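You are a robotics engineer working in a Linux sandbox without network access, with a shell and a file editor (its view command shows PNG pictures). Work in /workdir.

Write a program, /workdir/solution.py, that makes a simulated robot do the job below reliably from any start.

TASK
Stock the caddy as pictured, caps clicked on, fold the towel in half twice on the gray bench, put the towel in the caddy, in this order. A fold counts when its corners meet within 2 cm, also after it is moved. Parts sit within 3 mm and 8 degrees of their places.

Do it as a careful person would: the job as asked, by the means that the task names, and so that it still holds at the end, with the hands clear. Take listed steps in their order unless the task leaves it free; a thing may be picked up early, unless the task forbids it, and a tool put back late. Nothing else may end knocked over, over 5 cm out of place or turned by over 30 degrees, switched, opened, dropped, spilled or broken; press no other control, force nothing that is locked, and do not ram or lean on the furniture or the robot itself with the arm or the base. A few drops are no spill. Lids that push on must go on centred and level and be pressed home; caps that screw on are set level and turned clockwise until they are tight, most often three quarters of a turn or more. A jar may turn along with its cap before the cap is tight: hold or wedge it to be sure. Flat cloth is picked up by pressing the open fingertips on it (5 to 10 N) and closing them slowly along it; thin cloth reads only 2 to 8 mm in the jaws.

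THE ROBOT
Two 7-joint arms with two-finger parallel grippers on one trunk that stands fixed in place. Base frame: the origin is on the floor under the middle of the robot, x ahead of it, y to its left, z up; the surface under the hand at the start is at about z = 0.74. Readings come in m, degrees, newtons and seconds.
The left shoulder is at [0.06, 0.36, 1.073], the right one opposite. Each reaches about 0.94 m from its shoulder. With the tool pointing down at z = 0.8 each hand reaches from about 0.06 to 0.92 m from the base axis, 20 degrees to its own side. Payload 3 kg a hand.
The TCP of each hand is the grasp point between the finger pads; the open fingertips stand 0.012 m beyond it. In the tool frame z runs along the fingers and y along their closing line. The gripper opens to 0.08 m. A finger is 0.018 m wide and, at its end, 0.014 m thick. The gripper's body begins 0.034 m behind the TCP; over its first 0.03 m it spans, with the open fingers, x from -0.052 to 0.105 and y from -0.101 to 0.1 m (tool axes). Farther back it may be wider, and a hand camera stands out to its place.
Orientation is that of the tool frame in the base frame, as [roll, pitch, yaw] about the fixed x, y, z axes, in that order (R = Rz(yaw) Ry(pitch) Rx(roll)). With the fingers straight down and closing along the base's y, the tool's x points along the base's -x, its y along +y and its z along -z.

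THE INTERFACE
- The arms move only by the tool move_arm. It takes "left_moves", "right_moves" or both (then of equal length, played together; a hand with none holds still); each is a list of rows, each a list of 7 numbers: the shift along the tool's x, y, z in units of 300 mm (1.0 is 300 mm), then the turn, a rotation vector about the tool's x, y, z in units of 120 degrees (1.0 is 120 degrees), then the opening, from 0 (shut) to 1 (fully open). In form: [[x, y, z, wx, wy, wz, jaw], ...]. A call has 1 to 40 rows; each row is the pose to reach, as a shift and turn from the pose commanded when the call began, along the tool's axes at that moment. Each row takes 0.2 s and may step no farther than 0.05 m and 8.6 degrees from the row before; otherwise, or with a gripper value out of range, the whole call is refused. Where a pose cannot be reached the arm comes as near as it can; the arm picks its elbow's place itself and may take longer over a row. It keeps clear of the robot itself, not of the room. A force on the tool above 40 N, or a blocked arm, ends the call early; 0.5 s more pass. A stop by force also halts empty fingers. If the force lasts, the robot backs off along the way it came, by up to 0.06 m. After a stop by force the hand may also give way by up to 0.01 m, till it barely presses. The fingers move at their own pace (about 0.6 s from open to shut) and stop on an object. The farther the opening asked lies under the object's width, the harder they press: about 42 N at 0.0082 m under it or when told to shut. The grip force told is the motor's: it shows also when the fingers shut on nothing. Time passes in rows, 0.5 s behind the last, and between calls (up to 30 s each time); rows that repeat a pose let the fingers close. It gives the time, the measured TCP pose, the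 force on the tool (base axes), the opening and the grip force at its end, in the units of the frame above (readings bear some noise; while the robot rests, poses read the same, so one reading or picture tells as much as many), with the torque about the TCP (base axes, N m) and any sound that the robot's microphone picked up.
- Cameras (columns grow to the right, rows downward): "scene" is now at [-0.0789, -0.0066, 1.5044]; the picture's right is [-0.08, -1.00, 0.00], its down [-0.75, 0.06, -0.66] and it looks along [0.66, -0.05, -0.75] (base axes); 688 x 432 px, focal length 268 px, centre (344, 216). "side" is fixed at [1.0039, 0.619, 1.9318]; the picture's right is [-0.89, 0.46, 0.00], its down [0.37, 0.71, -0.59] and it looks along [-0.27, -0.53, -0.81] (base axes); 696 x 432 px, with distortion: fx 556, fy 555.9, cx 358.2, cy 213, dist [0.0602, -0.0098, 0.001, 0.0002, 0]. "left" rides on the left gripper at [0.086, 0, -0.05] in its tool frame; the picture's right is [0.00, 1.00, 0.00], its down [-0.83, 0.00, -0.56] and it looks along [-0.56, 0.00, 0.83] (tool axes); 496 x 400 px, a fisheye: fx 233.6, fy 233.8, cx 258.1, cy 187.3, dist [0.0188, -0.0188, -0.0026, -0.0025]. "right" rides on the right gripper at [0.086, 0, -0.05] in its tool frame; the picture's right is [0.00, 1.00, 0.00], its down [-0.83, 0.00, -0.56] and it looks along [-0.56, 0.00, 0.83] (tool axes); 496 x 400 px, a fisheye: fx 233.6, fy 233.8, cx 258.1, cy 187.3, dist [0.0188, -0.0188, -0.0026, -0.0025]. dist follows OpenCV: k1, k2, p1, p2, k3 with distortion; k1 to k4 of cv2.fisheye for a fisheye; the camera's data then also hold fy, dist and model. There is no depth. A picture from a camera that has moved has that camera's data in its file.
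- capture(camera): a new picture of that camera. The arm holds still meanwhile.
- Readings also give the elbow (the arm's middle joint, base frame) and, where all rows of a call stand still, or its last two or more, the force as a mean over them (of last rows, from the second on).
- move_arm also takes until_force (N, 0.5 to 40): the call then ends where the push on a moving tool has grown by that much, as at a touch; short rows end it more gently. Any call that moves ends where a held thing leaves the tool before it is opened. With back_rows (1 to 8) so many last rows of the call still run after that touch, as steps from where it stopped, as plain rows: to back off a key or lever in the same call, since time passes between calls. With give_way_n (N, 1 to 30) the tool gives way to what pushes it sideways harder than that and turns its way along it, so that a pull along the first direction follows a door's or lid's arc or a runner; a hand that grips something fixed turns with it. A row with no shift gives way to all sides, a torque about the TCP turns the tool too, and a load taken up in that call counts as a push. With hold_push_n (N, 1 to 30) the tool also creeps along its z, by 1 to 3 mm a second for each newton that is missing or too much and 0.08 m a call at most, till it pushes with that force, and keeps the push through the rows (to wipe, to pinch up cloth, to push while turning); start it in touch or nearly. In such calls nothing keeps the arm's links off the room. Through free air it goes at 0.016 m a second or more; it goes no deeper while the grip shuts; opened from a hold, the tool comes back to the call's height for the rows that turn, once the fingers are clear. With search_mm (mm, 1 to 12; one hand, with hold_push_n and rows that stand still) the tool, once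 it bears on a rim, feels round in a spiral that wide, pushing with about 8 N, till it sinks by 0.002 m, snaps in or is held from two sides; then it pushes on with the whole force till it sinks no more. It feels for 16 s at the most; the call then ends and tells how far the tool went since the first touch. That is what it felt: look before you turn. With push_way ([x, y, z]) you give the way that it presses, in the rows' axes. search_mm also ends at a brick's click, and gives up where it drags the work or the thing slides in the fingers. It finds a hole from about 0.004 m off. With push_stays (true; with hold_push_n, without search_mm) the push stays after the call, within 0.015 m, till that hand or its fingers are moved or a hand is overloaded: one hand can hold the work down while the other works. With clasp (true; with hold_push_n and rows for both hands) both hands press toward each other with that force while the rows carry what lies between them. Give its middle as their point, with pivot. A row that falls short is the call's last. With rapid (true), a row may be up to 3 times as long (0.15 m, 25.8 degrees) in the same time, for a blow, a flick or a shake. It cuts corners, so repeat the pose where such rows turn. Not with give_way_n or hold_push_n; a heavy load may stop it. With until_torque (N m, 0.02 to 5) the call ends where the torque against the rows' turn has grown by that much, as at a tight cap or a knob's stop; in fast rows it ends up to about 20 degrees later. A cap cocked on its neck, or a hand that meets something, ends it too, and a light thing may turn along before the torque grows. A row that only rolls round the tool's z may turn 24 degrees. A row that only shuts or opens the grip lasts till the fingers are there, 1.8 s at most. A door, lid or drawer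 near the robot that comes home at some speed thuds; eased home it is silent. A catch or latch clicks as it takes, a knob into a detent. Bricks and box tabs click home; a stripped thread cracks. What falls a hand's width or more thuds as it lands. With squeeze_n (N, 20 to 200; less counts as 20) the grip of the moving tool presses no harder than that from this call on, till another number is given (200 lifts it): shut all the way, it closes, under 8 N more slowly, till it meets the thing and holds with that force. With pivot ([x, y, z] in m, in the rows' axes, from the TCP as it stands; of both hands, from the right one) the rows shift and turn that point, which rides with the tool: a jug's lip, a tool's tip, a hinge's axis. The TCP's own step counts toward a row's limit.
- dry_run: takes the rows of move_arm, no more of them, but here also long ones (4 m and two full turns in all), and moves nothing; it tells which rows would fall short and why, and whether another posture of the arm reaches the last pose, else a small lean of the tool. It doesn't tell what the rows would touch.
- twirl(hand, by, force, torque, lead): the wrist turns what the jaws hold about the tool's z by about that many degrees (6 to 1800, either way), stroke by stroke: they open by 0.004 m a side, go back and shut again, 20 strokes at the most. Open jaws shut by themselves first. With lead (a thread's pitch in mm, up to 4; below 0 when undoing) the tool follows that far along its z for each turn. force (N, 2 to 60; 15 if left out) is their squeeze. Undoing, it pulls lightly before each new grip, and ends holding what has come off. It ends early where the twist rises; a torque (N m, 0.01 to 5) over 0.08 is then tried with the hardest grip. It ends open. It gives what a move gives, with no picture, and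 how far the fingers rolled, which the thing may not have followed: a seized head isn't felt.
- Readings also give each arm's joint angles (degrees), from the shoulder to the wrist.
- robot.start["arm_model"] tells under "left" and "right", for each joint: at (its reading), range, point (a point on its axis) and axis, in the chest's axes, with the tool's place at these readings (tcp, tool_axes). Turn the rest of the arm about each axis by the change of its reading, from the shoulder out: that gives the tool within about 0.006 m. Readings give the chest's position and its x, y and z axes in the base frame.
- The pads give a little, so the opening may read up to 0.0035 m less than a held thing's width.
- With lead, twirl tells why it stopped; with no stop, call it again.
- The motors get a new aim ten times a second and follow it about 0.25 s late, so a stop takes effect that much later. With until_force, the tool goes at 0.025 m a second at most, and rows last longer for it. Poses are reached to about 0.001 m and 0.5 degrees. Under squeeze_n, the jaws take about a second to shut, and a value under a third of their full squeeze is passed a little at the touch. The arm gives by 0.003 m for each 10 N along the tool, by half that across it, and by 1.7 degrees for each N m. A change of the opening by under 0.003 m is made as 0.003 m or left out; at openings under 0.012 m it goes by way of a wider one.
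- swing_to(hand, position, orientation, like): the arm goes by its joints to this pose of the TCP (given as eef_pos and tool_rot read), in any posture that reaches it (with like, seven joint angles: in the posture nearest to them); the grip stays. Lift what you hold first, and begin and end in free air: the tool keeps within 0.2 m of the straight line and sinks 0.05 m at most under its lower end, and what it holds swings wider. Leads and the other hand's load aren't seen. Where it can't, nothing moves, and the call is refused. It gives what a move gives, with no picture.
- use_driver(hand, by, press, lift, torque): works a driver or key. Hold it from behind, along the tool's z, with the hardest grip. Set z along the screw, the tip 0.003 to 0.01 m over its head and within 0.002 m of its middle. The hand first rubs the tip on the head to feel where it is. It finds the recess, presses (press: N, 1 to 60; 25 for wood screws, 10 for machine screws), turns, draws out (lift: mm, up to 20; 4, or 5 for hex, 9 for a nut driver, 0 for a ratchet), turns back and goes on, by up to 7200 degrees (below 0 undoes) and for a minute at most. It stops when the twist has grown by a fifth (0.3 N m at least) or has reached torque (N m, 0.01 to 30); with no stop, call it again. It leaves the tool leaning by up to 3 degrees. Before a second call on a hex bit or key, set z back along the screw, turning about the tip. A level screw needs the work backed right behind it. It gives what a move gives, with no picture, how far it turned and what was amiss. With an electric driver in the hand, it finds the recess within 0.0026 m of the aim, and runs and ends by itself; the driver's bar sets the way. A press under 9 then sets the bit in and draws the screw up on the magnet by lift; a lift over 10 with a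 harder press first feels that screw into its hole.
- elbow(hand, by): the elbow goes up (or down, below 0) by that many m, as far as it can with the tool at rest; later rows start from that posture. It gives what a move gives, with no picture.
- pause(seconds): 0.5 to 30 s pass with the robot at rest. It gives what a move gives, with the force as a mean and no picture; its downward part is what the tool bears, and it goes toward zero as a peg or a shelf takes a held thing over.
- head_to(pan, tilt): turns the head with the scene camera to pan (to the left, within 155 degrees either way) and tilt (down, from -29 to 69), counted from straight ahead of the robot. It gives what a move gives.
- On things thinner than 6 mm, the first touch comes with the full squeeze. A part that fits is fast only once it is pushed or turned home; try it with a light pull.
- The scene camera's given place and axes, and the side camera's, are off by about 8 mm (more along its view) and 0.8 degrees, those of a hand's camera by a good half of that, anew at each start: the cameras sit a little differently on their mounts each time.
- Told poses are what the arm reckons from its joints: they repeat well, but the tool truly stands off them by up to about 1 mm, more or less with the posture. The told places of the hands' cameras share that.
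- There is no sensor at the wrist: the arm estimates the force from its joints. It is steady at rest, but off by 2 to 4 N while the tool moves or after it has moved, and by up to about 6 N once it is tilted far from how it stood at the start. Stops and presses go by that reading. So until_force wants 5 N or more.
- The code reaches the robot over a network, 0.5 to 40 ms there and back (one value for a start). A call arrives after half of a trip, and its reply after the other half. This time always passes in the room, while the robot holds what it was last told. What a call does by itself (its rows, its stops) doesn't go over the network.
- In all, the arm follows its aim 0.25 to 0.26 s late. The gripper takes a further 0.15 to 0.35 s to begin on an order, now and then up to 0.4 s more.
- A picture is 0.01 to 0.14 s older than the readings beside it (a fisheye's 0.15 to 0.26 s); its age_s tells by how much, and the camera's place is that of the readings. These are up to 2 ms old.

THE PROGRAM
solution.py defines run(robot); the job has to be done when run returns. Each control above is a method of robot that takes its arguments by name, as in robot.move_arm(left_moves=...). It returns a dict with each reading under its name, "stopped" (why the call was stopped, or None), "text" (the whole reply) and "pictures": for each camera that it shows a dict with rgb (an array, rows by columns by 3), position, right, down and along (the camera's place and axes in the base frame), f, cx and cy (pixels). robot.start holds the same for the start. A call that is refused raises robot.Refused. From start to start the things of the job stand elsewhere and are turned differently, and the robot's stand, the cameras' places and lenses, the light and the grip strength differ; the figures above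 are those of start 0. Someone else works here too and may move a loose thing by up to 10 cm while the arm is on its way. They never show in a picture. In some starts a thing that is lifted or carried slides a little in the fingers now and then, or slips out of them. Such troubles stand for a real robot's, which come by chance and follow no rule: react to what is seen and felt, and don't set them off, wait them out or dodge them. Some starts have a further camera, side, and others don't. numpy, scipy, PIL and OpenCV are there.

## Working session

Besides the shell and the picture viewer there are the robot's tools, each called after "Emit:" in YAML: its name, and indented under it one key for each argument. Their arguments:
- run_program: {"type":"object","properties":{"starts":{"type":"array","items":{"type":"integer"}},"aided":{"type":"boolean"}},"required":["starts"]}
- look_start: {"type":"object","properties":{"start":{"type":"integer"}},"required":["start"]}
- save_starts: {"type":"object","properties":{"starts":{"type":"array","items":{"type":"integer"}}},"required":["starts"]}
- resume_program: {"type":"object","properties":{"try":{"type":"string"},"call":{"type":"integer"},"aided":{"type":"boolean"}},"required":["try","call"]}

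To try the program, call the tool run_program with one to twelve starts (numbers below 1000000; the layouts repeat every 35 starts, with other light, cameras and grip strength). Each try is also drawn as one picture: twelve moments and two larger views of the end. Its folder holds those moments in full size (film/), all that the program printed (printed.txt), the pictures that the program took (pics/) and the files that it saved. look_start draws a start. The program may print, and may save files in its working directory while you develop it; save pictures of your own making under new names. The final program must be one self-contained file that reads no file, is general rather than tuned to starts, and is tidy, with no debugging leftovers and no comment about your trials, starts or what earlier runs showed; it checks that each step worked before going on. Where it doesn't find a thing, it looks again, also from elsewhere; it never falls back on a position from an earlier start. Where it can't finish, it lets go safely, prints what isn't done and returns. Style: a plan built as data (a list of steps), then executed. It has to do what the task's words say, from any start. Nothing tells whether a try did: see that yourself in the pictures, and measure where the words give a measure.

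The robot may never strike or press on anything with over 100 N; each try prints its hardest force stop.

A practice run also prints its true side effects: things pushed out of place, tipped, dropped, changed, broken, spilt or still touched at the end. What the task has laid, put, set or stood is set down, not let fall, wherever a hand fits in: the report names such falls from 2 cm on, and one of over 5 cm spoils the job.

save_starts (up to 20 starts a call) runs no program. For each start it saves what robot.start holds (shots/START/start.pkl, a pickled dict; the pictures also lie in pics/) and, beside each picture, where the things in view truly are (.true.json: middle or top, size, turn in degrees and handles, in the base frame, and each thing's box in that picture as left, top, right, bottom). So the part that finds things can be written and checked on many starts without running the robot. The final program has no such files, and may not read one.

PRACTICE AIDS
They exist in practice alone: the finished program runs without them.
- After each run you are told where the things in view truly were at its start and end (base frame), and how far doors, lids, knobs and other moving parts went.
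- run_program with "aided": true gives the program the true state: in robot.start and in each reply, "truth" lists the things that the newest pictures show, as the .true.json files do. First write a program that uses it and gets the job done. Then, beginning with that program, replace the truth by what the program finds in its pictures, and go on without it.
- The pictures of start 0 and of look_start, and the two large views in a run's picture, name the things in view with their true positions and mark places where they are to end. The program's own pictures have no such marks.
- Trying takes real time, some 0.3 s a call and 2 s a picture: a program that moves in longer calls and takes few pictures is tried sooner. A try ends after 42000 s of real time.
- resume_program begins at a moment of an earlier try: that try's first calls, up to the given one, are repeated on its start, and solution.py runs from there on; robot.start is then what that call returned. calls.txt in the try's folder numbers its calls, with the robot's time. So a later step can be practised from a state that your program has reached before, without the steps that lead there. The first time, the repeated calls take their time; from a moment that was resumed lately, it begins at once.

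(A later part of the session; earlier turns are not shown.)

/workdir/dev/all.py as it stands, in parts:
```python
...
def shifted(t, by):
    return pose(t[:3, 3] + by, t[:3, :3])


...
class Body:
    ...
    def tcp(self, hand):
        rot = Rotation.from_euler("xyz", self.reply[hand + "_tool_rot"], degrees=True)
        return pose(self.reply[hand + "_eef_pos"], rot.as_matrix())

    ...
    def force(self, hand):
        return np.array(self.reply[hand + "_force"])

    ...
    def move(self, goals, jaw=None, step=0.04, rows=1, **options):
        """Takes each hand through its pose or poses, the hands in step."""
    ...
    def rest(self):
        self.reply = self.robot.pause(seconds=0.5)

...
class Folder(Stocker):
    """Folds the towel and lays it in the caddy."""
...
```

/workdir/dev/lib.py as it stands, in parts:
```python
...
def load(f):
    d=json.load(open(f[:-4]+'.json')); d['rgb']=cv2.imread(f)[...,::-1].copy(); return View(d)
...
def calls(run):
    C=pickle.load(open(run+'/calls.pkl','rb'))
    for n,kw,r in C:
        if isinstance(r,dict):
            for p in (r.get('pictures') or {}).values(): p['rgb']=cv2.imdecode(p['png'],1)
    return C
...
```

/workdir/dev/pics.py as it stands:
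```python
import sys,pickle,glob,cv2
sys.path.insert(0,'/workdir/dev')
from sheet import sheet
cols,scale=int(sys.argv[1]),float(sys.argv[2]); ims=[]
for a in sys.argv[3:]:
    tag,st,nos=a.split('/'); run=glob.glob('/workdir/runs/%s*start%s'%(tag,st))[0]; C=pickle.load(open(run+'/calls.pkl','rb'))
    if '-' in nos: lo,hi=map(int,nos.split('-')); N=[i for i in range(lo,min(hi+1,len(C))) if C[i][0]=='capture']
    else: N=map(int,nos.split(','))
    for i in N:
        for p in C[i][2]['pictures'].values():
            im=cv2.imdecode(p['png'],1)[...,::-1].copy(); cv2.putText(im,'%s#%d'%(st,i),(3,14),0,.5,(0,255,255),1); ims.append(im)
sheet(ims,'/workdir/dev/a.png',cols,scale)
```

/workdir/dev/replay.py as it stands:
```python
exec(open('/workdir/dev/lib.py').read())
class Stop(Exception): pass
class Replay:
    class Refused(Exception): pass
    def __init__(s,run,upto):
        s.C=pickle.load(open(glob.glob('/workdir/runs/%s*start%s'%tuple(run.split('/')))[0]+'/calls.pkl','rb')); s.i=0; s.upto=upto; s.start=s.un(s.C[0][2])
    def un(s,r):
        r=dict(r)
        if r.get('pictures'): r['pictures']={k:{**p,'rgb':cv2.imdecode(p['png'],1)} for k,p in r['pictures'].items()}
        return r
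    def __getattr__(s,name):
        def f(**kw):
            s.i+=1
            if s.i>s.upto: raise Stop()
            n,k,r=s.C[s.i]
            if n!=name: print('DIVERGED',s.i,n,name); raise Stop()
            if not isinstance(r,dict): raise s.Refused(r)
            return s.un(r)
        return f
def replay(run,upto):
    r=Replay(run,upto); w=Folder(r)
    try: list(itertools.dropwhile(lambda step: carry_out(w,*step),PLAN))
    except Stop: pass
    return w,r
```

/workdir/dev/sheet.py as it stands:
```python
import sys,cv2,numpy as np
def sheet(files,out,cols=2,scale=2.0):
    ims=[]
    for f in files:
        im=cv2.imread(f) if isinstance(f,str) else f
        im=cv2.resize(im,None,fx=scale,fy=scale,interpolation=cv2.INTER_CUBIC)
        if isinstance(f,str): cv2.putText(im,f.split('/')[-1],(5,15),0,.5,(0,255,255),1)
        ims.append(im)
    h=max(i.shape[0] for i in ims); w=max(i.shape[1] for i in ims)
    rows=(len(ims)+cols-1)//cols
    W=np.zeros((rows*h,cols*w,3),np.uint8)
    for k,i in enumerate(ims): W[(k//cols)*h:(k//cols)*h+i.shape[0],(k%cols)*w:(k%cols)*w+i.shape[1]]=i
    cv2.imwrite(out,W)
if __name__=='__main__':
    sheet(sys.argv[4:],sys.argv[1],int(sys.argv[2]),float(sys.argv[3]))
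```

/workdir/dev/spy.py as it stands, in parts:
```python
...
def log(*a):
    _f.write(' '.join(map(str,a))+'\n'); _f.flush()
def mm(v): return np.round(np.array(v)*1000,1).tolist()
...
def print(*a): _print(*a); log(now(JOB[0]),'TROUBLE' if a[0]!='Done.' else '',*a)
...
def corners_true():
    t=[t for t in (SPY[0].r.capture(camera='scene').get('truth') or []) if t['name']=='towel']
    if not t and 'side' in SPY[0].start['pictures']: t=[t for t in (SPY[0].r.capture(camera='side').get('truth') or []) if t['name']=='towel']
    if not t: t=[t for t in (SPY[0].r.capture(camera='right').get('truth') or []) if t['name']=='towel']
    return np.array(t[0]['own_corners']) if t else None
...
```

View /workdir/dev/a.png

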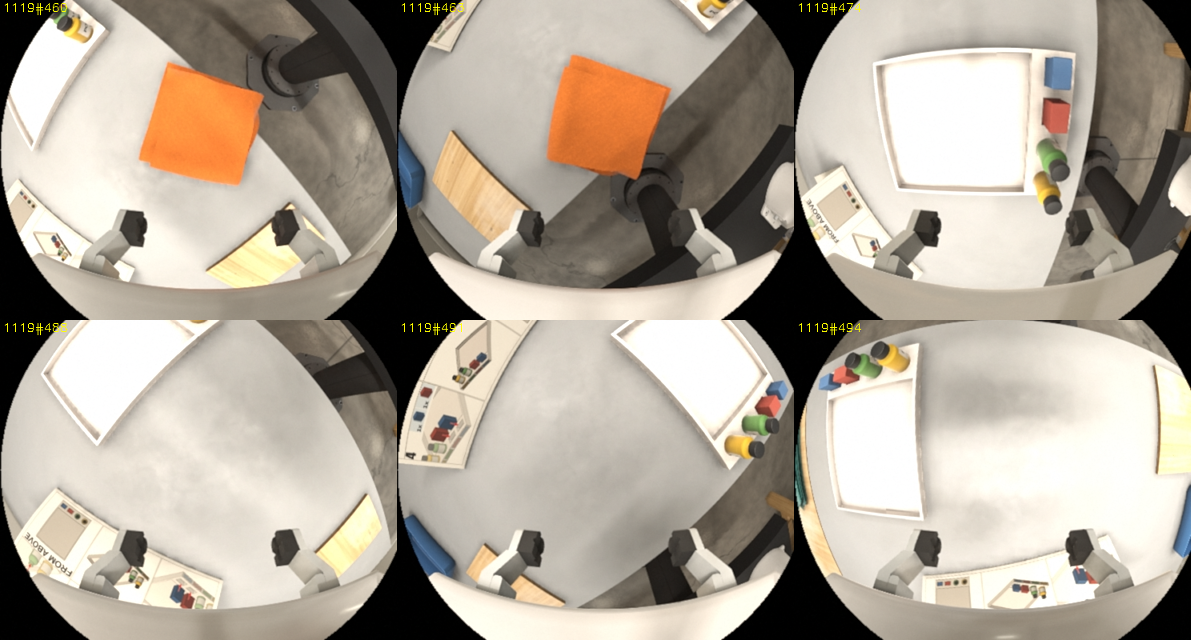

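```bash
cd /workdir && cat dev/sp.py; python3 - <<'E'
import glob,re,os
LAY={22:(.47,-.27),32:(.47,-.22),8:(.47,-.17),28:(.47,-.17),13:(.47,-.12),18:(.47,-.12),33:(.47,-.07),12:(.52,-.27),24:(.52,-.27),1:(.52,-.22),6:(.52,-.22),16:(.52,-.22),31:(.52,-.22),17:(.52,-.12),21:(.52,-.07),30:(.52,-.07),23:(.57,-.27),25:(.57,-.27),4:(.57,-.22),19:(.57,-.22),26:(.57,-.22),27:(.57,-.22),2:(.57,-.17),5:(.57,-.17),9:(.57,-.17),10:(.57,-.17),14:(.57,-.17),20:(.57,-.07),7:(.62,-.12),11:(.62,-.12),15:(.62,-.12),3:(.67,-.17),34:(.67,-.17),0:(.67,-.12),29:(.67,-.07)}
rows=[]
for d in sorted(glob.glob('runs/05[7-9]*')+glob.glob('runs/06*')):
    try: L=open(d+'/log.txt').read()
    except: continue
    n=int(d.split('start')[1].split('_')[0]); m=re.search(r'strip\[(.*?)\]@(-?\d+)',L)
    if not m: continue
    e=re.search(r'END\[.*?M(\d+)\]',L)
    tr=[l.split('TROUBLE')[1][:60] for l in L.split('\n') if 'TROUBLE' in l and any(k in l for k in('fold','slide','stroke','draw','lay it'))]
    rows.append((LAY[n%35],n%35,d[5:],m.group(1),m.group(2),e and e.group(1),len(re.findall('out of reach',L)),tr[:1]))
for r in sorted(rows): print(*r)
E
```

```text
exec(open('/workdir/dev/replay.py').read())
for run in runs(*sys.argv[1:]):
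    tag=run.split('/')[-1].replace('_start','/'); r=Replay(tag,40); w=Folder(r)
    try: w.find_towel(); 
    except Stop: pass
    # replay the survey's pictures without moving
    V,C=views(run); W={h:[v for v in V if v.hand==h][:6] for h in HANDS}
    w.tour=lambda t:W; w.survey(); S=w.scene
    tw=[t for t in C[0][2]['truth'] if t['name']=='towel'][0]
    for t,b in zip(S.goods,(None,None,S.goods[0],S.goods[1],None,None)): t.place=w.seat_of(t,b)
    c=np.array(tw['own_corners']); w.cloth=Outline(subdivided(np.vstack([c,c[:1]]),.003),X)
    seen=[]
    def cf(paths):
        f=sys._getframe(1)
        while f.f_code.co_name!='strip_place': f=f.f_back
        seen.append((f.f_locals['options'],f.f_locals['costs'])); return True
    w.body.could_follow=cf; m,a=w.strip_place(); O,K=seen[0]; s=''
    for i in np.argsort(K)[[0,10,49]]:
        m,a=O[i]; T=across_strip(m+.083*right_of(a)+.155*a,.755,a,3)
        s+=' | %s@%.0f c%.1f L%.0f'%(np.round((m-S.middle)[:2]*1000).astype(int).tolist(),bearing(a),K[i],1000*min(S.leaflet_room(t[None])[0] for t in T.values()))
    print(int(tag.split('/')[1])%35,'mid e',np.round((S.middle-tw['centre'])[:2]*1000).astype(int).tolist(),'' if S.leaflet.place is not None else 'NOLEAF',s.replace(', ',','),flush=True)
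(0.47, -0.27) 22 059_start22 10.0, 100.0 20 19 4 []
(0.47, -0.27) 22 062_start1107 0.0, 80.0 15 16 4 [' fold it in half again: the hands fall short']
(0.47, -0.22) 32 061_start1082 10.0, 100.0 15 16 0 []
(0.47, -0.17) 8 059_start8 10.0, 40.0 25 13 0 []
(0.47, -0.17) 8 062_start1093 -20.0, 40.0 20 18 5 [' fold it in half again: the hands fall short']
(0.47, -0.17) 28 059_start28 0.0, 80.0 10 13 0 []
(0.47, -0.12) 13 059_start13 -10.0, 80.0 35 23 0 [' fold the towel in half: the right hand cannot get there: it']
(0.47, -0.12) 13 062_start1098 0.0, 100.0 35 30 5 [' slide it next to the caddy: the right hand fell short']
(0.47, -0.12) 18 061_start1068 -10.0, 60.0 5 17 1 []
(0.47, -0.07) 33 059_start33 -40.0, 20.0 20 17 0 []
(0.47, -0.07) 33 061_start1083 -60.0, 20.0 25 12 0 []
(0.47, -0.07) 33 062_start1118 -40.0, 20.0 15 14 0 []
(0.52, -0.27) 12 059_start12 10.0, 60.0 10 17 1 []
(0.52, -0.27) 24 059_start24 20.0, 80.0 15 15 0 []
(0.52, -0.22) 1 061_start1051 -60.0, 100.0 30 17 0 []
(0.52, -0.22) 1 062_start1086 -30.0, 100.0 25 15 0 []
(0.52, -0.22) 6 060_start6 10.0, 100.0 35 18 0 []
(0.52, -0.22) 16 060_start16 -30.0, 40.0 15 21 2 []
(0.52, -0.22) 31 061_start1081 -10.0, 60.0 5 14 0 []
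(0.52, -0.12) 17 060_start17 -20.0, 20.0 10 15 0 []
(0.52, -0.07) 21 061_start1071 -50.0, 20.0 25 14 0 []
(0.52, -0.07) 30 061_start1080 -40.0, 20.0 20 20 1 [' fold it in half again: stopped in row 6 (right hand): the f']
(0.52, -0.07) 30 062_start1115 -70.0, 80.0 30 18 0 [' fold it in half again: stopped in row 7 (left hand): the ar']
(0.57, -0.27) 23 059_start23 -50.0, 100.0 25 15 0 []
(0.57, -0.27) 25 059_start25 -20.0, 80.0 20 14 0 []
(0.57, -0.27) 25 062_start1110 -50.0, 100.0 20 19 0 [' slide it next to the caddy: the caddy is not in sight']
(0.57, -0.22) 4 060_start4 -20.0, 40.0 10 21 0 []
(0.57, -0.22) 19 057_start19 -20.0, 60.0 10 17 0 []
(0.57, -0.22) 19 061_start1069 -30.0, 60.0 20 16 0 []
(0.57, -0.22) 26 061_start1076 -40.0, 20.0 20 17 0 []
(0.57, -0.22) 27 061_start1077 -20.0, 100.0 10 17 0 []
(0.57, -0.17) 2 060_start2 -30.0, 100.0 30 None 0 [' draw it into the caddy: the towel is not in the grip']
(0.57, -0.17) 2 062_start1087 -30.0, 100.0 30 18 0 []
(0.57, -0.17) 5 060_start5 -20.0, 40.0 10 20 0 []
(0.57, -0.17) 9 060_start9 -40.0, 20.0 20 17 0 []
(0.57, -0.17) 10 060_start10 -20.0, 20.0 10 20 0 []
(0.57, -0.17) 14 060_start14 -20.0, 100.0 35 16 0 []
(0.57, -0.07) 20 060_start20 -10.0, -20.0 5 29 0 []
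(0.62, -0.12) 7 061_start1057 -20.0, 60.0 10 12 0 []
(0.62, -0.12) 11 060_start11 -10.0, 60.0 5 18 0 []
(0.62, -0.12) 15 060_start15 -20.0, 60.0 10 24 0 []
(0.67, -0.17) 3 059_start3 -70.0, 80.0 20 15 0 []
(0.67, -0.17) 34 059_start34 -60.0, 100.0 25 20 0 []
(0.67, -0.17) 34 062_start1119 -70.0, 80.0 30 None 0 [' slide it next to the caddy: the towel is not in sight']
(0.67, -0.12) 0 059_start0 -40.0, 20.0 20 21 0 []
(0.67, -0.12) 0 062_start1085 -70.0, 20.0 25 17 0 []
(0.67, -0.07) 29 058_start29 -50.0, 0.0 20 20 0 []
(0.67, -0.07) 29 061_start1079 -70.0, 20.0 10 20 0 []
(0.67, -0.07) 29 062_start1114 -70.0, 20.0 25 17 0 []
```

```bash
cd /workdir && grep -n -E " 8(0[89]|1[0-9])\." runs/062_start1119/calls.txt | cut -c1-140; cat dev/mk2.sh dev/full.sh; python3 - <<'E'
import pickle,numpy as np
C=pickle.load(open('/workdir/runs/062_start1119/calls.pkl','rb'))
print(np.round(C[465][1]['right_moves'],3).tolist())
E
```

```text
468:468 808.0 s move_arm
469:469 809.0 s pause
470:470 809.0 s capture
471:471 812.7 s move_arm
472:472 816.2 s move_arm
473:473 816.2 s capture
#!/bin/bash
# builds solution.py from src + dev harness + stdin (def trial(robot))
cd /workdir; cat src/*.py dev/spy.py > solution.py; cat >> solution.py
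cat >> solution.py <<'F'
def run(robot):
    spy=Spy(robot); SPY.append(spy); t=time.process_time()
    try: trial(spy)
    except Exception: log(traceback.format_exc()[-900:])
    log('R',start_no(),*REC); log('END calls',len(spy.calls),'cpu %.0f'%(time.process_time()-t)); spy.save()
F
python -c "import ast;ast.parse(open('/workdir/solution.py').read())"
/workdir/dev/mk2.sh <<'F'
def trial(r): _run(r)
F
[[0.001, 0.002, -0.001, 0.0, 0.001, 0.0, 0.0], [0.001, 0.013, 0.025, 0.0, 0.001, 0.0, 0.0], [0.001, 0.024, 0.05, 0.0, 0.001, 0.0, 0.0], [0.001, 0.035, 0.076, 0.0, 0.001, 0.0, 0.0], [0.001, 0.072, 0.076, 0.0, 0.001, 0.0, 0.0], [0.001, 0.109, 0.076, 0.0, 0.001, 0.0, 0.0], [0.001, 0.146, 0.076, 0.0, 0.001, 0.0, 0.0], [0.001, 0.183, 0.076, 0.0, 0.001, 0.0, 0.0], [0.001, 0.22, 0.076, 0.0, 0.001, 0.0, 0.0], [0.001, 0.258, 0.076, 0.0, 0.001, 0.0, 0.0], [0.001, 0.295, 0.076, 0.0, 0.001, 0.0, 0.0], [0.001, 0.332, 0.076, 0.0, 0.001, 0.0, 0.0], [0.001, 0.369, 0.076, 0.0, 0.001, 0.0, 0.0], [0.001, 0.369, 0.037, 0.0, 0.001, 0.0, 0.0], [0.0, 0.369, -0.001, 0.0, 0.001, 0.0, 0.0]]
```

```bash
cd /workdir && dev/mk2.sh <<'E'
def trial(r):
    w=Folder(r); b=w.body
    log('at',b.tcp('right')[:3,3]); 
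    t0=b.tcp('right'); 
    def c(): 
        C=corners_true(); log(mm(b.tcp('right')[:3,3]), b.force('right'), None if C is None else np.round(C*1000).astype(int).tolist())
    c(); r.capture(camera='right')
    R=np.array([[0.001, 0.035, 0.076],[0.001, 0.109, 0.076],[0.001, 0.183, 0.076],[0.001, 0.258, 0.076],[0.001, 0.332, 0.076],[0.001, 0.369, 0.076],[0,0.369,0]])
    for row in R:
        b.move({'right':shifted(t0,t0[:3,:3]@row*.3)},step=.012); c(); r.capture(camera='right')
E
```

```text
(no output)
```

Emit:
resume_program:
  try: "062_start1119"
  call: 471
  aided: true

```text
start 1119: the program ran to its end; ended at 820 s after 23 calls; force stops 0; side effects: none; picture: runs/063_start1119/film.png
truly, at the start (base frame, m): polish bottle middle [0.711, 0.197, 0.795], turned 30.0 degrees; cleaner bottle middle [0.682, 0.001, 0.759], turned -9.0 degrees; red buffing block middle [0.618, 0.129, 0.782], turned 85.0 degrees; blue buffing block middle [0.612, 0.011, 0.754], turned -177.0 degrees; black bottle cap middle [0.693, 0.133, 0.76], turned 55.0 degrees; black bottle cap middle [0.521, 0.273, 0.748], turned -79.0 degrees; towel middle [0.667, -0.17, 0.741], its own corners [[0.494, 0.01, 0.741], [0.492, -0.333, 0.741], [0.833, -0.343, 0.741], [0.834, 0.001, 0.741]], 100% lying open; gray bench top [0.847, -0.17, 0.74], turned 90.0 degrees; caddy top [0.681, -0.5, 0.746], turned -90.0 degrees; caddy middle [0.652, -0.5, 0.752], turned -90.0 degrees
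truly, at the end (base frame, m): polish bottle middle [0.53, -0.412, 0.789], turned -89.0 degrees; cleaner bottle middle [0.53, -0.47, 0.789], turned -91.0 degrees; red buffing block middle [0.529, -0.53, 0.776], turned 90.0 degrees; blue buffing block middle [0.53, -0.587, 0.776], turned -90.0 degrees; black bottle cap middle [0.53, -0.47, 0.83], turned -139.0 degrees; black bottle cap middle [0.53, -0.412, 0.83], turned -29.0 degrees; towel middle [0.503, -0.132, 0.744], its own corners [[0.474, -0.238, 0.753], [0.477, -0.234, 0.741], [0.471, -0.243, 0.742], [0.469, -0.247, 0.75]], 28% lying open; gray bench top [0.847, -0.17, 0.74], turned 90.0 degrees; caddy top [0.681, -0.5, 0.746], turned -90.0 degrees; caddy middle [0.652, -0.5, 0.752], turned -90.0 degrees; care goods board middle [0.603, 0.17, 0.746], turned -88.0 degrees
```

```bash
cd /workdir && cat runs/063_start1119/log.txt | cut -c1-250; ls runs/062_start1119/pics | tail -30
```

```text
at [ 0.5566 -0.1755  0.7845]
[556.6, -175.5, 784.5] [-1.5  0.1  0.8] [[475, -238, 755], [477, -234, 741], [471, -243, 742], [469, -247, 751]]
[547.1, -180.5, 762.1] [-2.1  1.5  0. ] [[475, -238, 755], [477, -234, 741], [471, -243, 742], [469, -247, 751]]
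[527.5, -190.3, 761.6] [0.8 0.5 0.8] [[475, -238, 755], [477, -234, 741], [471, -243, 742], [469, -247, 751]]
[507.1, -200.1, 762.1] [-1.   0.4  0.6] [[475, -238, 755], [477, -234, 741], [471, -243, 742], [469, -247, 751]]
[487.9, -210.0, 762.4] [0.4 1.  1.4] [[475, -238, 754], [477, -234, 741], [471, -243, 742], [469, -247, 751]]
[467.6, -219.7, 760.9] [ 0.2 -0.5  0.2] [[473, -239, 747], [477, -234, 741], [471, -243, 742], [468, -248, 745]]
[457.8, -225.4, 761.8] [0.4 0.4 1.4] [[473, -239, 748], [477, -234, 741], [471, -243, 742], [468, -248, 746]]
[456.2, -225.1, 784.3] [-0.8  0.2  0.4] [[474, -238, 753], [477, -234, 741], [471, -243, 742], [469, -247, 750]]
R 1119
END calls 16 cpu 0
563_right.json
563_right.png
566_right.json
566_right.png
569_right.json
569_right.png
572_right.json
572_right.png
575_right.json
575_right.png
578_right.json
578_right.png
582_right.json
582_right.png
585_right.json
585_right.png
588_right.json
588_right.png
591_right.json
591_right.png
594_right.json
594_right.png
597_right.json
597_right.png
600_right.json
600_right.png
603_right.json
603_right.png
606_right.json
606_right.png
```

```bash
cd /workdir && python3 - <<'E' > /tmp/rows.txt
import pickle
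C=pickle.load(open('/workdir/runs/062_start1119/calls.pkl','rb'))
print(C[465][1]['right_moves'])
E
dev/mk2.sh <<E
def trial(r):
    w=Folder(r); b=w.body
    def c(): 
        C=corners_true(); log(mm(b.tcp('right')[:3,3]), b.force('right'), None if C is None else np.round(C*1000).astype(int).tolist())
    c()
    b.reply=r.move_arm(right_moves=$(cat /tmp/rows.txt)); c(); r.capture(camera='right'); b.rest(); c()
E
```

```text
(no output)
```

Emit:
resume_program:
  try: "062_start1119"
  call: 471
  aided: true

```text
start 1119: the program ran to its end; ended at 817 s after 6 calls; force stops 0; side effects: none; picture: runs/064_start1119/film.png
truly, at the start (base frame, m): polish bottle middle [0.711, 0.197, 0.795], turned 30.0 degrees; cleaner bottle middle [0.682, 0.001, 0.759], turned -9.0 degrees; red buffing block middle [0.618, 0.129, 0.782], turned 85.0 degrees; blue buffing block middle [0.612, 0.011, 0.754], turned -177.0 degrees; black bottle cap middle [0.693, 0.133, 0.76], turned 55.0 degrees; black bottle cap middle [0.521, 0.273, 0.748], turned -79.0 degrees; towel middle [0.667, -0.17, 0.741], its own corners [[0.494, 0.01, 0.741], [0.492, -0.333, 0.741], [0.833, -0.343, 0.741], [0.834, 0.001, 0.741]], 100% lying open; gray bench top [0.847, -0.17, 0.74], turned 90.0 degrees; caddy top [0.681, -0.5, 0.746], turned -90.0 degrees; caddy middle [0.652, -0.5, 0.752], turned -90.0 degrees
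truly, at the end (base frame, m): polish bottle middle [0.53, -0.412, 0.789], turned -89.0 degrees; cleaner bottle middle [0.53, -0.47, 0.789], turned -91.0 degrees; red buffing block middle [0.529, -0.53, 0.776], turned 90.0 degrees; blue buffing block middle [0.53, -0.587, 0.776], turned -90.0 degrees; black bottle cap middle [0.53, -0.47, 0.83], turned -139.0 degrees; black bottle cap middle [0.53, -0.412, 0.83], turned -29.0 degrees; towel middle [0.503, -0.132, 0.744], its own corners [[0.475, -0.238, 0.754], [0.477, -0.234, 0.741], [0.471, -0.243, 0.742], [0.469, -0.247, 0.75]], 28% lying open; gray bench top [0.847, -0.17, 0.74], turned 90.0 degrees; caddy top [0.681, -0.5, 0.746], turned -90.0 degrees; caddy middle [0.652, -0.5, 0.752], turned -90.0 degrees; care goods board middle [0.603, 0.17, 0.746], turned -88.0 degrees
```

```bash
cd /workdir && cat runs/064_start1119/log.txt | cut -c1-250; sed -n 471,480p runs/062_start1119/calls.txt
```

```text
[556.6, -175.5, 784.5] [-1.5  0.1  0.8] [[475, -238, 755], [477, -234, 741], [471, -243, 742], [469, -247, 751]]
[456.9, -225.3, 785.0] [-1.8 -0.9 -0.6] [[475, -238, 754], [477, -234, 741], [471, -243, 742], [469, -247, 750]]
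[457.2, -225.3, 785.0] [-1.9 -1.  -0.6] [[475, -238, 754], [477, -234, 741], [471, -243, 742], [469, -247, 750]]
R 1119
END calls 4 cpu 0
471 812.7 s move_arm
472 816.2 s move_arm
473 816.2 s capture
474 821.8 s move_arm
475 821.8 s capture
476 823.4 s move_arm
477 826.8 s move_arm
478 828.6 s move_arm
479 830.2 s move_arm
480 831.3 s move_arm
```

```bash
cd /workdir && python3 - <<'E' > /tmp/rows.txt
import pickle
C=pickle.load(open('/workdir/runs/062_start1119/calls.pkl','rb'))
print([C[465][1]['right_moves'],C[466][1]['right_moves']])
E
dev/mk2.sh <<E
def trial(r):
    w=Folder(r); b=w.body
    def c(): 
        C=corners_true(); log(mm(b.tcp('right')[:3,3]), b.force('right'), None if C is None else np.round(C*1000).astype(int).tolist())
    A,B=$(cat /tmp/rows.txt)
    b.reply=r.move_arm(right_moves=A); c(); t0=b.tcp('right')
    for k in (10,13,15,17,19,21,22,24):
        b.move({'right':shifted(t0,t0[:3,:3]@np.array(B[k][:3])*.3)},step=.012); c(); r.capture(camera='right')
E
```

```text
(no output)
```

Emit:
resume_program:
  try: "062_start1119"
  call: 471
  aided: true

```text
start 1119: the program ran to its end; ended at 826 s after 26 calls; force stops 0; side effects: ck towel on the floor; picture: runs/065_start1119/film.png
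truly, at the start (base frame, m): polish bottle middle [0.711, 0.197, 0.795], turned 30.0 degrees; cleaner bottle middle [0.682, 0.001, 0.759], turned -9.0 degrees; red buffing block middle [0.618, 0.129, 0.782], turned 85.0 degrees; blue buffing block middle [0.612, 0.011, 0.754], turned -177.0 degrees; black bottle cap middle [0.693, 0.133, 0.76], turned 55.0 degrees; black bottle cap middle [0.521, 0.273, 0.748], turned -79.0 degrees; towel middle [0.667, -0.17, 0.741], its own corners [[0.494, 0.01, 0.741], [0.492, -0.333, 0.741], [0.833, -0.343, 0.741], [0.834, 0.001, 0.741]], 100% lying open; gray bench top [0.847, -0.17, 0.74], turned 90.0 degrees; caddy top [0.681, -0.5, 0.746], turned -90.0 degrees; caddy middle [0.652, -0.5, 0.752], turned -90.0 degrees
truly, at the end (base frame, m): polish bottle middle [0.53, -0.412, 0.789], turned -89.0 degrees; cleaner bottle middle [0.53, -0.47, 0.789], turned -91.0 degrees; red buffing block middle [0.529, -0.53, 0.776], turned 90.0 degrees; blue buffing block middle [0.53, -0.587, 0.776], turned -90.0 degrees; black bottle cap middle [0.53, -0.47, 0.83], turned -139.0 degrees; black bottle cap middle [0.53, -0.412, 0.83], turned -29.0 degrees; towel middle [0.423, -0.283, 0.013], its own corners [[0.274, -0.275, 0.005], [0.461, -0.334, 0.004], [0.418, -0.375, 0.019], [0.407, -0.369, 0.042]], 31% lying open; gray bench top [0.847, -0.17, 0.74], turned 90.0 degrees; caddy top [0.681, -0.5, 0.746], turned -90.0 degrees; caddy middle [0.652, -0.5, 0.752], turned -90.0 degrees; care goods board middle [0.603, 0.17, 0.746], turned -88.0 degrees
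```

```bash
cd /workdir && cat runs/065_start1119/log.txt | cut -c1-250; python3 dev/pics.py 4 0.6 065/1119/1-30
```

```text
[456.7, -224.9, 784.9] [-1.3 -1.2  0.5] [[475, -238, 754], [477, -234, 741], [471, -243, 742], [469, -247, 750]]
[553.8, -177.7, 776.2] [-1.9 -0.3 -0.3] [[475, -238, 754], [477, -234, 741], [471, -243, 742], [469, -247, 750]]
[536.2, -184.6, 759.2] [-1.   0.8  0.9] [[473, -238, 754], [476, -234, 741], [470, -243, 742], [467, -247, 750]]
[517.9, -195.4, 759.8] [-0.5  0.3  0. ] [[467, -238, 754], [470, -234, 741], [464, -243, 742], [461, -247, 751]]
[496.9, -204.8, 759.5] [-0.8  0.8  2. ] [[454, -240, 753], [460, -235, 741], [453, -244, 742], [450, -248, 750]]
[477.2, -214.2, 758.7] [-0.2  0.1  2.1] [[434, -249, 754], [440, -244, 741], [433, -252, 741], [430, -257, 744]]
[457.4, -224.7, 759.5] [-1.2  0.4 -1.3] [[413, -260, 741], [426, -255, 729], [419, -263, 727], [415, -268, 728]]
[457.4, -225.0, 766.8] [-0.2  0.9  1.5] [[422, -242, 662], [434, -242, 672], [434, -247, 663], [424, -250, 658]]
[457.2, -224.8, 784.6] [ 0.5  0.2 -0.5] [[274, -274, 2], [461, -334, 4], [418, -375, 20], [405, -367, 45]]
R 1119
END calls 18 cpu 0
```

```bash
cd /workdir && for d in runs/060* runs/061* runs/062*; do grep "^R " $d/log.txt | python3 -c "
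import sys,re
for l in sys.stdin:
    s=re.findall(r'(swept|iron|flap|slid|rel|END)\[(?:b\S+ )?(\S+) (\S+) (\S+) z(\S+) M(\d+)\]',l)
    print(l.split()[1],' '.join('%s(%s|%s z%s M%s)'%(a[0],b,c,e,f) for a,b,c,d,e,f in s))
"; done
```

```text
10 s(-11,7|-21,5 z14,3 M22) i(-11,8|-21,6 z14,3 M22) i(-19,5|-22,2 z12,2 M23) f(-19,5|-22,2 z12,2 M23) s(-17,10|-22,6 z12,2 M23) r(-10,-6|-17,-8 z13,12 M23) E(-8,-5|-19,-6 z15,4 M20)
11 s(-10,8|-20,3 z15,4 M21) i(-10,8|-20,4 z13,4 M21) i(-13,4|-21,-2 z14,4 M21) f(-13,4|-21,-2 z14,3 M21) s(-12,8|-20,4 z14,3 M21) s(-12,8|-20,4 z14,3 M21) r(-4,-2|-14,-7 z12,13 M21) E(-4,-0|-17,-5 z15,4 M18)
14 s(-8,4|-17,3 z14,3 M17) i(-9,4|-17,3 z13,3 M17) i(-11,0|-16,-4 z13,3 M17) f(-11,0|-16,-4 z13,3 M17) s(-9,4|-16,2 z13,3 M16) s(-9,4|-17,1 z13,3 M17) r(-1,-5|-3,-8 z10,9 M13) E(-0,-7|-5,-9 z14,4 M16)
15 s(-12,3|-26,-1 z16,3 M26) i(-12,4|-26,1 z15,3 M26) i(-13,2|-26,-0 z14,3 M26) f(-14,3|-25,-0 z13,3 M25) s(-13,3|-26,1 z14,3 M26) r(-7,-7|-18,-12 z13,16 M27) E(-6,-8|-21,-11 z15,3 M24)
16 s(-15,3|-22,-7 z15,6 M24) i(-16,4|-22,-6 z13,6 M24) i(-19,3|-21,-7 z11,5 M23) f(-19,3|-21,-7 z10,5 M23) s(-20,4|-22,-6 z11,5 M24) r(-7,-5|-11,-15 z23,19 M27) E(-11,-3|-16,-11 z13,5 M21)
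17 s(-11,5|-19,-2 z14,5 M20) i(-11,6|-19,-1 z13,5 M20) i(-12,5|-19,-1 z12,5 M20) f(-12,5|-19,-1 z11,4 M20) s(-12,6|-20,-0 z11,4 M20) r(-3,-3|-7,-10 z18,18 M22) E(-6,-2|-11,-9 z11,4 M15)
2 s(-8,2|-15,2 z15,4 M17) i(-9,3|-15,2 z15,4 M18) i(-10,2|-15,2 z13,4 M17) f(-10,2|-15,2 z12,4 M16) s(-11,2|-15,1 z12,4 M16) r(-10,2|-15,1 z12,4 M16)
20 s(-15,7|-27,2 z16,5 M28) i(-17,8|-27,4 z13,5 M28) i(-24,4|-27,1 z12,4 M27) f(-24,4|-28,1 z11,4 M28) s(-22,7|-27,4 z11,4 M27) r(-13,-6|-20,-11 z31,30 M38) E(-19,1|-28,-3 z11,5 M29)
4 s(-11,10|-22,6 z16,4 M24) i(-12,11|-22,7 z14,4 M24) i(-16,9|-23,5 z12,4 M24) f(-16,9|-23,5 z12,4 M24) s(-14,12|-21,8 z12,4 M23) r(-5,-5|-16,-9 z16,18 M25) E(-7,-3|-20,-5 z13,4 M21)
5 s(-11,3|-22,4 z16,5 M23) i(-12,3|-22,5 z15,5 M23) i(-16,3|-22,5 z14,5 M23) f(-16,3|-22,5 z13,6 M23) s(-15,3|-22,4 z14,6 M23) r(-7,-7|-15,-7 z17,18 M25) E(-9,-6|-19,-5 z14,5 M20)
6 s(-6,4|-20,6 z11,0 M21) i(-7,4|-20,5 z11,0 M21) i(-15,1|-21,3 z10,0 M21) f(-15,2|-21,3 z10,1 M21) s(-14,4|-21,5 z10,1 M21) r(-9,-5|-18,-8 z13,8 M21) E(-8,-4|-15,-10 z8,0 M18)
9 s(-10,8|-17,2 z18,11 M22) i(-11,9|-17,2 z15,10 M20) i(-13,8|-18,2 z14,10 M21) f(-15,9|-19,2 z11,9 M21) s(-14,9|-18,2 z12,9 M21) r(-3,-1|-6,-9 z24,22 M25) E(-8,4|-12,-5 z14,10 M17)
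1051 s(5,6|-4,-1 z13,4 M16) i(4,5|-4,-1 z12,4 M15) i(-0,7|-5,-1 z11,4 M13) f(-0,7|-5,-1 z10,4 M12) s(1,7|-4,-1 z11,4 M13) r(8,-0|5,-7 z-2,-2 M13) E(13,-5|9,-11 z9,3 M17)
1057 s(-4,8|-9,8 z11,4 M14) i(-4,8|-9,7 z10,4 M14) i(-5,8|-9,7 z10,4 M14) f(-5,8|-9,7 z9,4 M13) s(-4,9|-8,8 z9,4 M13) r(2,6|0,2 z7,7 M9) E(3,4|-1,1 z10,4 M12)
1068 s(-9,8|-19,3 z16,4 M20) i(-10,8|-19,4 z14,4 M20) i(-12,8|-19,4 z11,4 M20) f(-12,8|-19,4 z11,4 M20) s(-11,9|-20,3 z11,4 M20) r(-2,5|-10,-6 z21,25 M27) E(-4,7|-17,-1 z11,3 M17)
1069 s(2,11|-6,4 z15,5 M19) i(2,11|-6,4 z15,5 M19) i(-1,11|-6,4 z12,5 M17) f(-1,12|-7,5 z11,4 M17) s(-2,12|-7,5 z11,4 M16) r(3,7|0,-1 z7,7 M11) E(5,4|-1,-4 z13,4 M16)
1071 s(-4,1|-13,-2 z14,5 M15) i(-5,2|-13,-2 z13,5 M14) i(-9,0|-13,-2 z11,5 M14) f(-9,0|-12,-2 z11,5 M14) s(-8,0|-12,-2 z12,4 M15) r(2,-2|1,-6 z8,7 M11) E(3,-3|-0,-7 z11,4 M14)
1076 s(-5,11|-12,3 z13,10 M18) i(-6,10|-12,3 z12,8 M17) i(-8,11|-12,5 z11,5 M17) f(-8,11|-13,5 z11,5 M17) s(-7,11|-12,5 z11,5 M17) r(3,-2|-6,-10 z5,9 M15) E(4,-5|-7,-12 z11,7 M17)
1077 s(-10,5|-14,9 z15,3 M19) i(-11,5|-14,10 z14,3 M19) i(-12,1|-15,5 z15,3 M19) f(-12,2|-14,6 z15,3 M19) s(-9,5|-14,9 z14,3 M17) s(-9,5|-13,10 z15,3 M18) r(-1,-7|-6,-2 z12,13 M14) E(-2,-5|-10,1 z16,3 M17)
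1079 s(-10,1|-21,-0 z16,3 M22) i(-11,1|-21,1 z14,3 M22) i(-12,1|-21,1 z13,3 M22) f(-12,1|-21,-0 z12,3 M21) s(-13,1|-21,-0 z13,3 M21) r(-4,-2|-14,-7 z16,21 M26) E(-4,-1|-19,-4 z13,3 M20)
1080 s(23,14|-3,11 z11,15 M35) i(9,14|-5,11 z4,13 M23) i(2,17|-9,9 z5,10 M21) f(-13,9|-10,9 z9,7 M18) s(-4,17|-6,10 z9,9 M19) s(-4,16|-6,11 z9,9 M18) r(5,19|1,10 z5,5 M23) E(8,13|3,6 z6,8 M20)
1081 s(3,3|-11,-4 z16,4 M20) i(2,3|-11,-4 z15,4 M18) i(-5,3|-10,-4 z11,4 M13) f(-4,4|-10,-4 z10,4 M11) s(-5,4|-10,-3 z11,4 M13) r(0,0|-7,-8 z8,6 M13) E(1,0|-8,-8 z12,4 M14)
1082 s(-0,8|-10,11 z18,14 M20) i(-1,8|-10,11 z17,13 M20) i(-8,6|-14,9 z14,9 M19) f(-8,6|-14,9 z13,9 M19) s(-6,8|-12,11 z13,9 M19) r(-0,1|-6,0 z10,14 M15) E(1,1|-9,3 z15,10 M16)
1083 s(-1,7|-9,1 z16,8 M18) i(-4,7|-9,1 z14,7 M16) i(-8,6|-10,2 z12,6 M16) f(-8,6|-10,2 z10,5 M14) s(-7,7|-10,2 z11,6 M15) r(0,4|-2,-1 z16,14 M17) E(-3,5|-7,0 z11,5 M12)
1085 s(-1,8|-13,7 z16,4 M18) i(-2,9|-12,7 z15,4 M18) i(-6,10|-12,7 z12,4 M16) f(-5,10|-12,7 z12,4 M16) s(-5,9|-12,7 z12,4 M16) r(-0,3|-6,-2 z10,12 M14) E(1,4|-9,1 z13,4 M17)
1086 s(-2,8|-12,-1 z13,5 M16) i(-3,9|-12,-1 z11,5 M14) i(-8,5|-12,-3 z10,5 M14) f(-7,6|-12,-3 z11,5 M14) s(-6,7|-11,-2 z11,4 M14) r(4,-0|-7,-7 z10,7 M13) E(2,1|-8,-6 z10,4 M15)
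1087 s(4,8|-6,5 z15,5 M18) i(2,8|-6,5 z14,5 M17) i(0,8|-6,5 z12,5 M14) f(0,9|-6,5 z10,5 M14) s(0,7|-6,4 z11,4 M14) r(8,7|4,2 z3,5 M13) E(10,5|4,-0 z11,4 M18)
1088 
1093 i(-3,10|-11,6 z15,6 M18) i(-11,5|-12,3 z15,6 M19) f(-11,5|-12,3 z13,4 M18) s(-8,9|-11,6 z13,5 M18) s(-8,9|-12,5 z13,5 M18) r(1,2|-6,-2 z10,11 M13) E(2,2|-8,-1 z16,7 M18)
1098 s(-17,10|-19,16 z14,1 M25) i(-20,7|-21,12 z12,1 M25) i(-22,6|-21,11 z11,1 M25) f(-22,6|-21,11 z11,1 M25) s(-8,-22|-12,-23 z11,0 M26) r(-2,-26|6,-31 z9,0 M31) E(-3,-26|5,-30 z9,1 M30)
1107 i(-1,7|-8,4 z14,4 M16) i(-5,9|-8,3 z16,4 M19) f(-5,9|-8,3 z15,4 M18) s(-4,8|-8,3 z15,4 M18) r(5,7|3,-0 z7,6 M11) E(8,3|4,-2 z14,4 M16)
1110 s(-1,3|-14,-0 z16,6 M18) i(-2,2|-14,0 z15,6 M16) i(-3,3|-14,0 z13,5 M15) f(-3,3|-14,0 z13,5 M15) s(-4,3|-14,0 z12,5 M15) r(5,-2|-6,-7 z14,21 M23) E(5,-2|-12,-5 z14,5 M19)
1114 s(-3,5|-12,9 z14,3 M16) i(-4,6|-12,9 z13,3 M15) i(-5,6|-13,9 z11,3 M16) f(-5,6|-13,9 z11,3 M16) s(-5,5|-12,8 z12,3 M15) r(1,-1|-5,2 z8,13 M14) E(2,-1|-8,2 z12,4 M17)
1115 s(1,12|-6,6 z16,15 M20) i(0,12|-6,6 z15,15 M19) i(-4,11|-8,6 z12,14 M17) f(-4,11|-9,6 z11,12 M16) s(-4,11|-10,6 z12,12 M17) r(4,5|-1,-4 z8,13 M14) E(5,4|-7,-1 z13,12 M18)
1118 s(-5,6|-15,6 z15,4 M17) i(-6,6|-15,6 z14,4 M17) i(-7,7|-15,6 z11,4 M17) f(-7,6|-15,6 z12,4 M17) s(-6,5|-14,6 z11,4 M16) r(2,-1|-2,-2 z10,13 M13) E(1,-2|-8,-2 z12,4 M14)
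1119 s(-4,2|-13,7 z14,10 M18) i(-4,3|-13,8 z13,9 M18) i(-45,-156|-26,-152 z-129,-152 M217) f(-96,-243|-80,-223 z0,0 M261)
```

```bash
cd /workdir && head -12 runs/062_start1088/log.txt | cut -c1-420; cat dev/lib.py | head -40; python3 dev/pics.py 3 0.8 062/1088/1-20
```

```text
#31 t34 SURVEY polish bottle e[-0.1,-0.1,0.0] t90/90±0 | cleaner bottle e[0.4,-0.6,0.0] t90/90±0 | first cap e[-0.7,0.1,-0.4] t0/0 | second cap e[-0.4,-0.0,0.0] t0/0 | red block e[-0.5,-0.2,-0.6] t0/0 | blue block e[-0.7,-0.1,-0.6] t0/0 | caddy e[-0.3,0.6,0.9] t0/0 | tub (no truth)
#31 t34 TROUBLE stock the polish bottle: no grip is free on the polish bottle
#63 t81 SURVEY polish bottle e[0.0,-0.1,0.0] t90/90±0 | cleaner bottle e[0.6,-0.7,0.0] t90/90±0 | first cap e[-0.7,0.1,-0.6] t0/0 | second cap e[-0.6,0.0,0.0] t0/0 | red block e[-0.5,-0.3,-0.8] t0/0 | blue block e[-0.7,-0.2,-0.8] t0/0 | caddy e[-0.1,0.5,1.5] t0/0 | tub (no truth)
#63 t81 TROUBLE stock the polish bottle: no grip is free on the polish bottle
#95 t127 SURVEY polish bottle e[0.1,0.2,0.0] t90/90±0 | cleaner bottle e[0.7,-0.6,0.0] t90/90±0 | first cap e[-0.6,0.2,-0.5] t0/0 | second cap e[-0.6,0.0,0.0] t0/0 | red block e[-0.5,-0.2,-0.7] t0/0 | blue block e[-0.7,-0.1,-0.7] t0/0 | caddy e[-0.1,0.4,1.5] t0/0 | tub (no truth)
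#95 t127 TROUBLE stock the polish bottle: no grip is free on the polish bottle
#129 t173 SURVEY polish bottle e[-0.0,0.1,0.0] t90/90±0 | cleaner bottle e[0.5,-0.6,0.0] t90/90±0 | first cap e[-0.7,0.1,-0.6] t0/0 | second cap e[-0.7,0.0,0.0] t0/0 | red block e[-0.7,-0.3,-0.8] t0/0 | blue block e[-0.8,-0.2,-0.8] t0/0 | caddy e[0.0,0.4,1.6] t0/0 | tub (no truth)
#129 t173 TROUBLE stock the polish bottle: no grip is free on the polish bottle
#133 t186 TROUBLE Not done: stock the polish bottle, stock the cleaner bottle, cap the polish bottle, cap the cleaner bottle, stock the red block, stock the blue block, fold the towel in half, fold it in half again, stroke it flat, slide it next to the caddy, draw it into the caddy, lay it flat in the bay
R 1088
END calls 134 cpu 50
import sys,json,glob,pickle,os,time
sys.path.insert(0,'/workdir/dev')
exec(compile(''.join(open(f).read() for f in sorted(glob.glob('/workdir/src/*.py'))),'/workdir/dev/all.py','exec'))
open('/workdir/dev/all.py','w').write(''.join(open(f).read() for f in sorted(glob.glob('/workdir/src/*.py'))))
from sheet import sheet
np.set_printoptions(precision=4,suppress=True,linewidth=200)
def mm(v): return np.round(np.array(v)*1000,1).tolist()
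def load(f):
    d=json.load(open(f[:-4]+'.json')); d['rgb']=cv2.imread(f)[...,::-1].copy(); return View(d)
def top(v,c,u,z,half=(.2,.2),res=.001):
    "rectified: picture up = u"
    e=np.cross(u,Z); a=np.arange(half[0],-half[0],-res); b=np.arange(-half[1],half[1],res)
    P=at_height(c,z)+a[:,None,None]*u+b[None,:,None]*e
    return v.sample(P)[...,::-1].copy()
def runs(*tags): return [r for t in tags for r in sorted(glob.glob('/workdir/runs/%s*'%t),key=lambda r:int(r.split('start')[-1]))]
def calls(run):
    C=pickle.load(open(run+'/calls.pkl','rb'))
    for n,kw,r in C:
        if isinstance(r,dict):
            for p in (r.get('pictures') or {}).values(): p['rgb']=cv2.imdecode(p['png'],1)
    return C
def views(run):
    "all hand views of a run (with .no, .truth) and the calls"
    C=calls(run); out=[]; last=C[0][2]
    for i,(n,kw,r) in enumerate(C):
        if not isinstance(r,dict): continue
        if 'left_eef_pos' in r: last=r
        if n=='capture' and kw['camera'] in HANDS:
            h=kw['camera']
            T=pose(last[h+'_eef_pos'],Rotation.from_euler('xyz',last[h+'_tool_rot'],degrees=True).as_matrix())
            v=View(r['pictures'][h],h,T,last[h+'_gripper_width']); v.no=i; v.truth=r.get('truth'); out.append(v)
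    return out,C
def truths(C):
    seen={}
    for n,kw,r in C:
        if isinstance(r,dict):
            for t in r.get('truth') or []:
                if 'centre' in t: seen.setdefault((t['name'],tuple(np.round(t['centre'],2)) if 'cap' in t['name'] else 0),t)
    return list(seen.values())
def draw(v,fits,scale=2):
```

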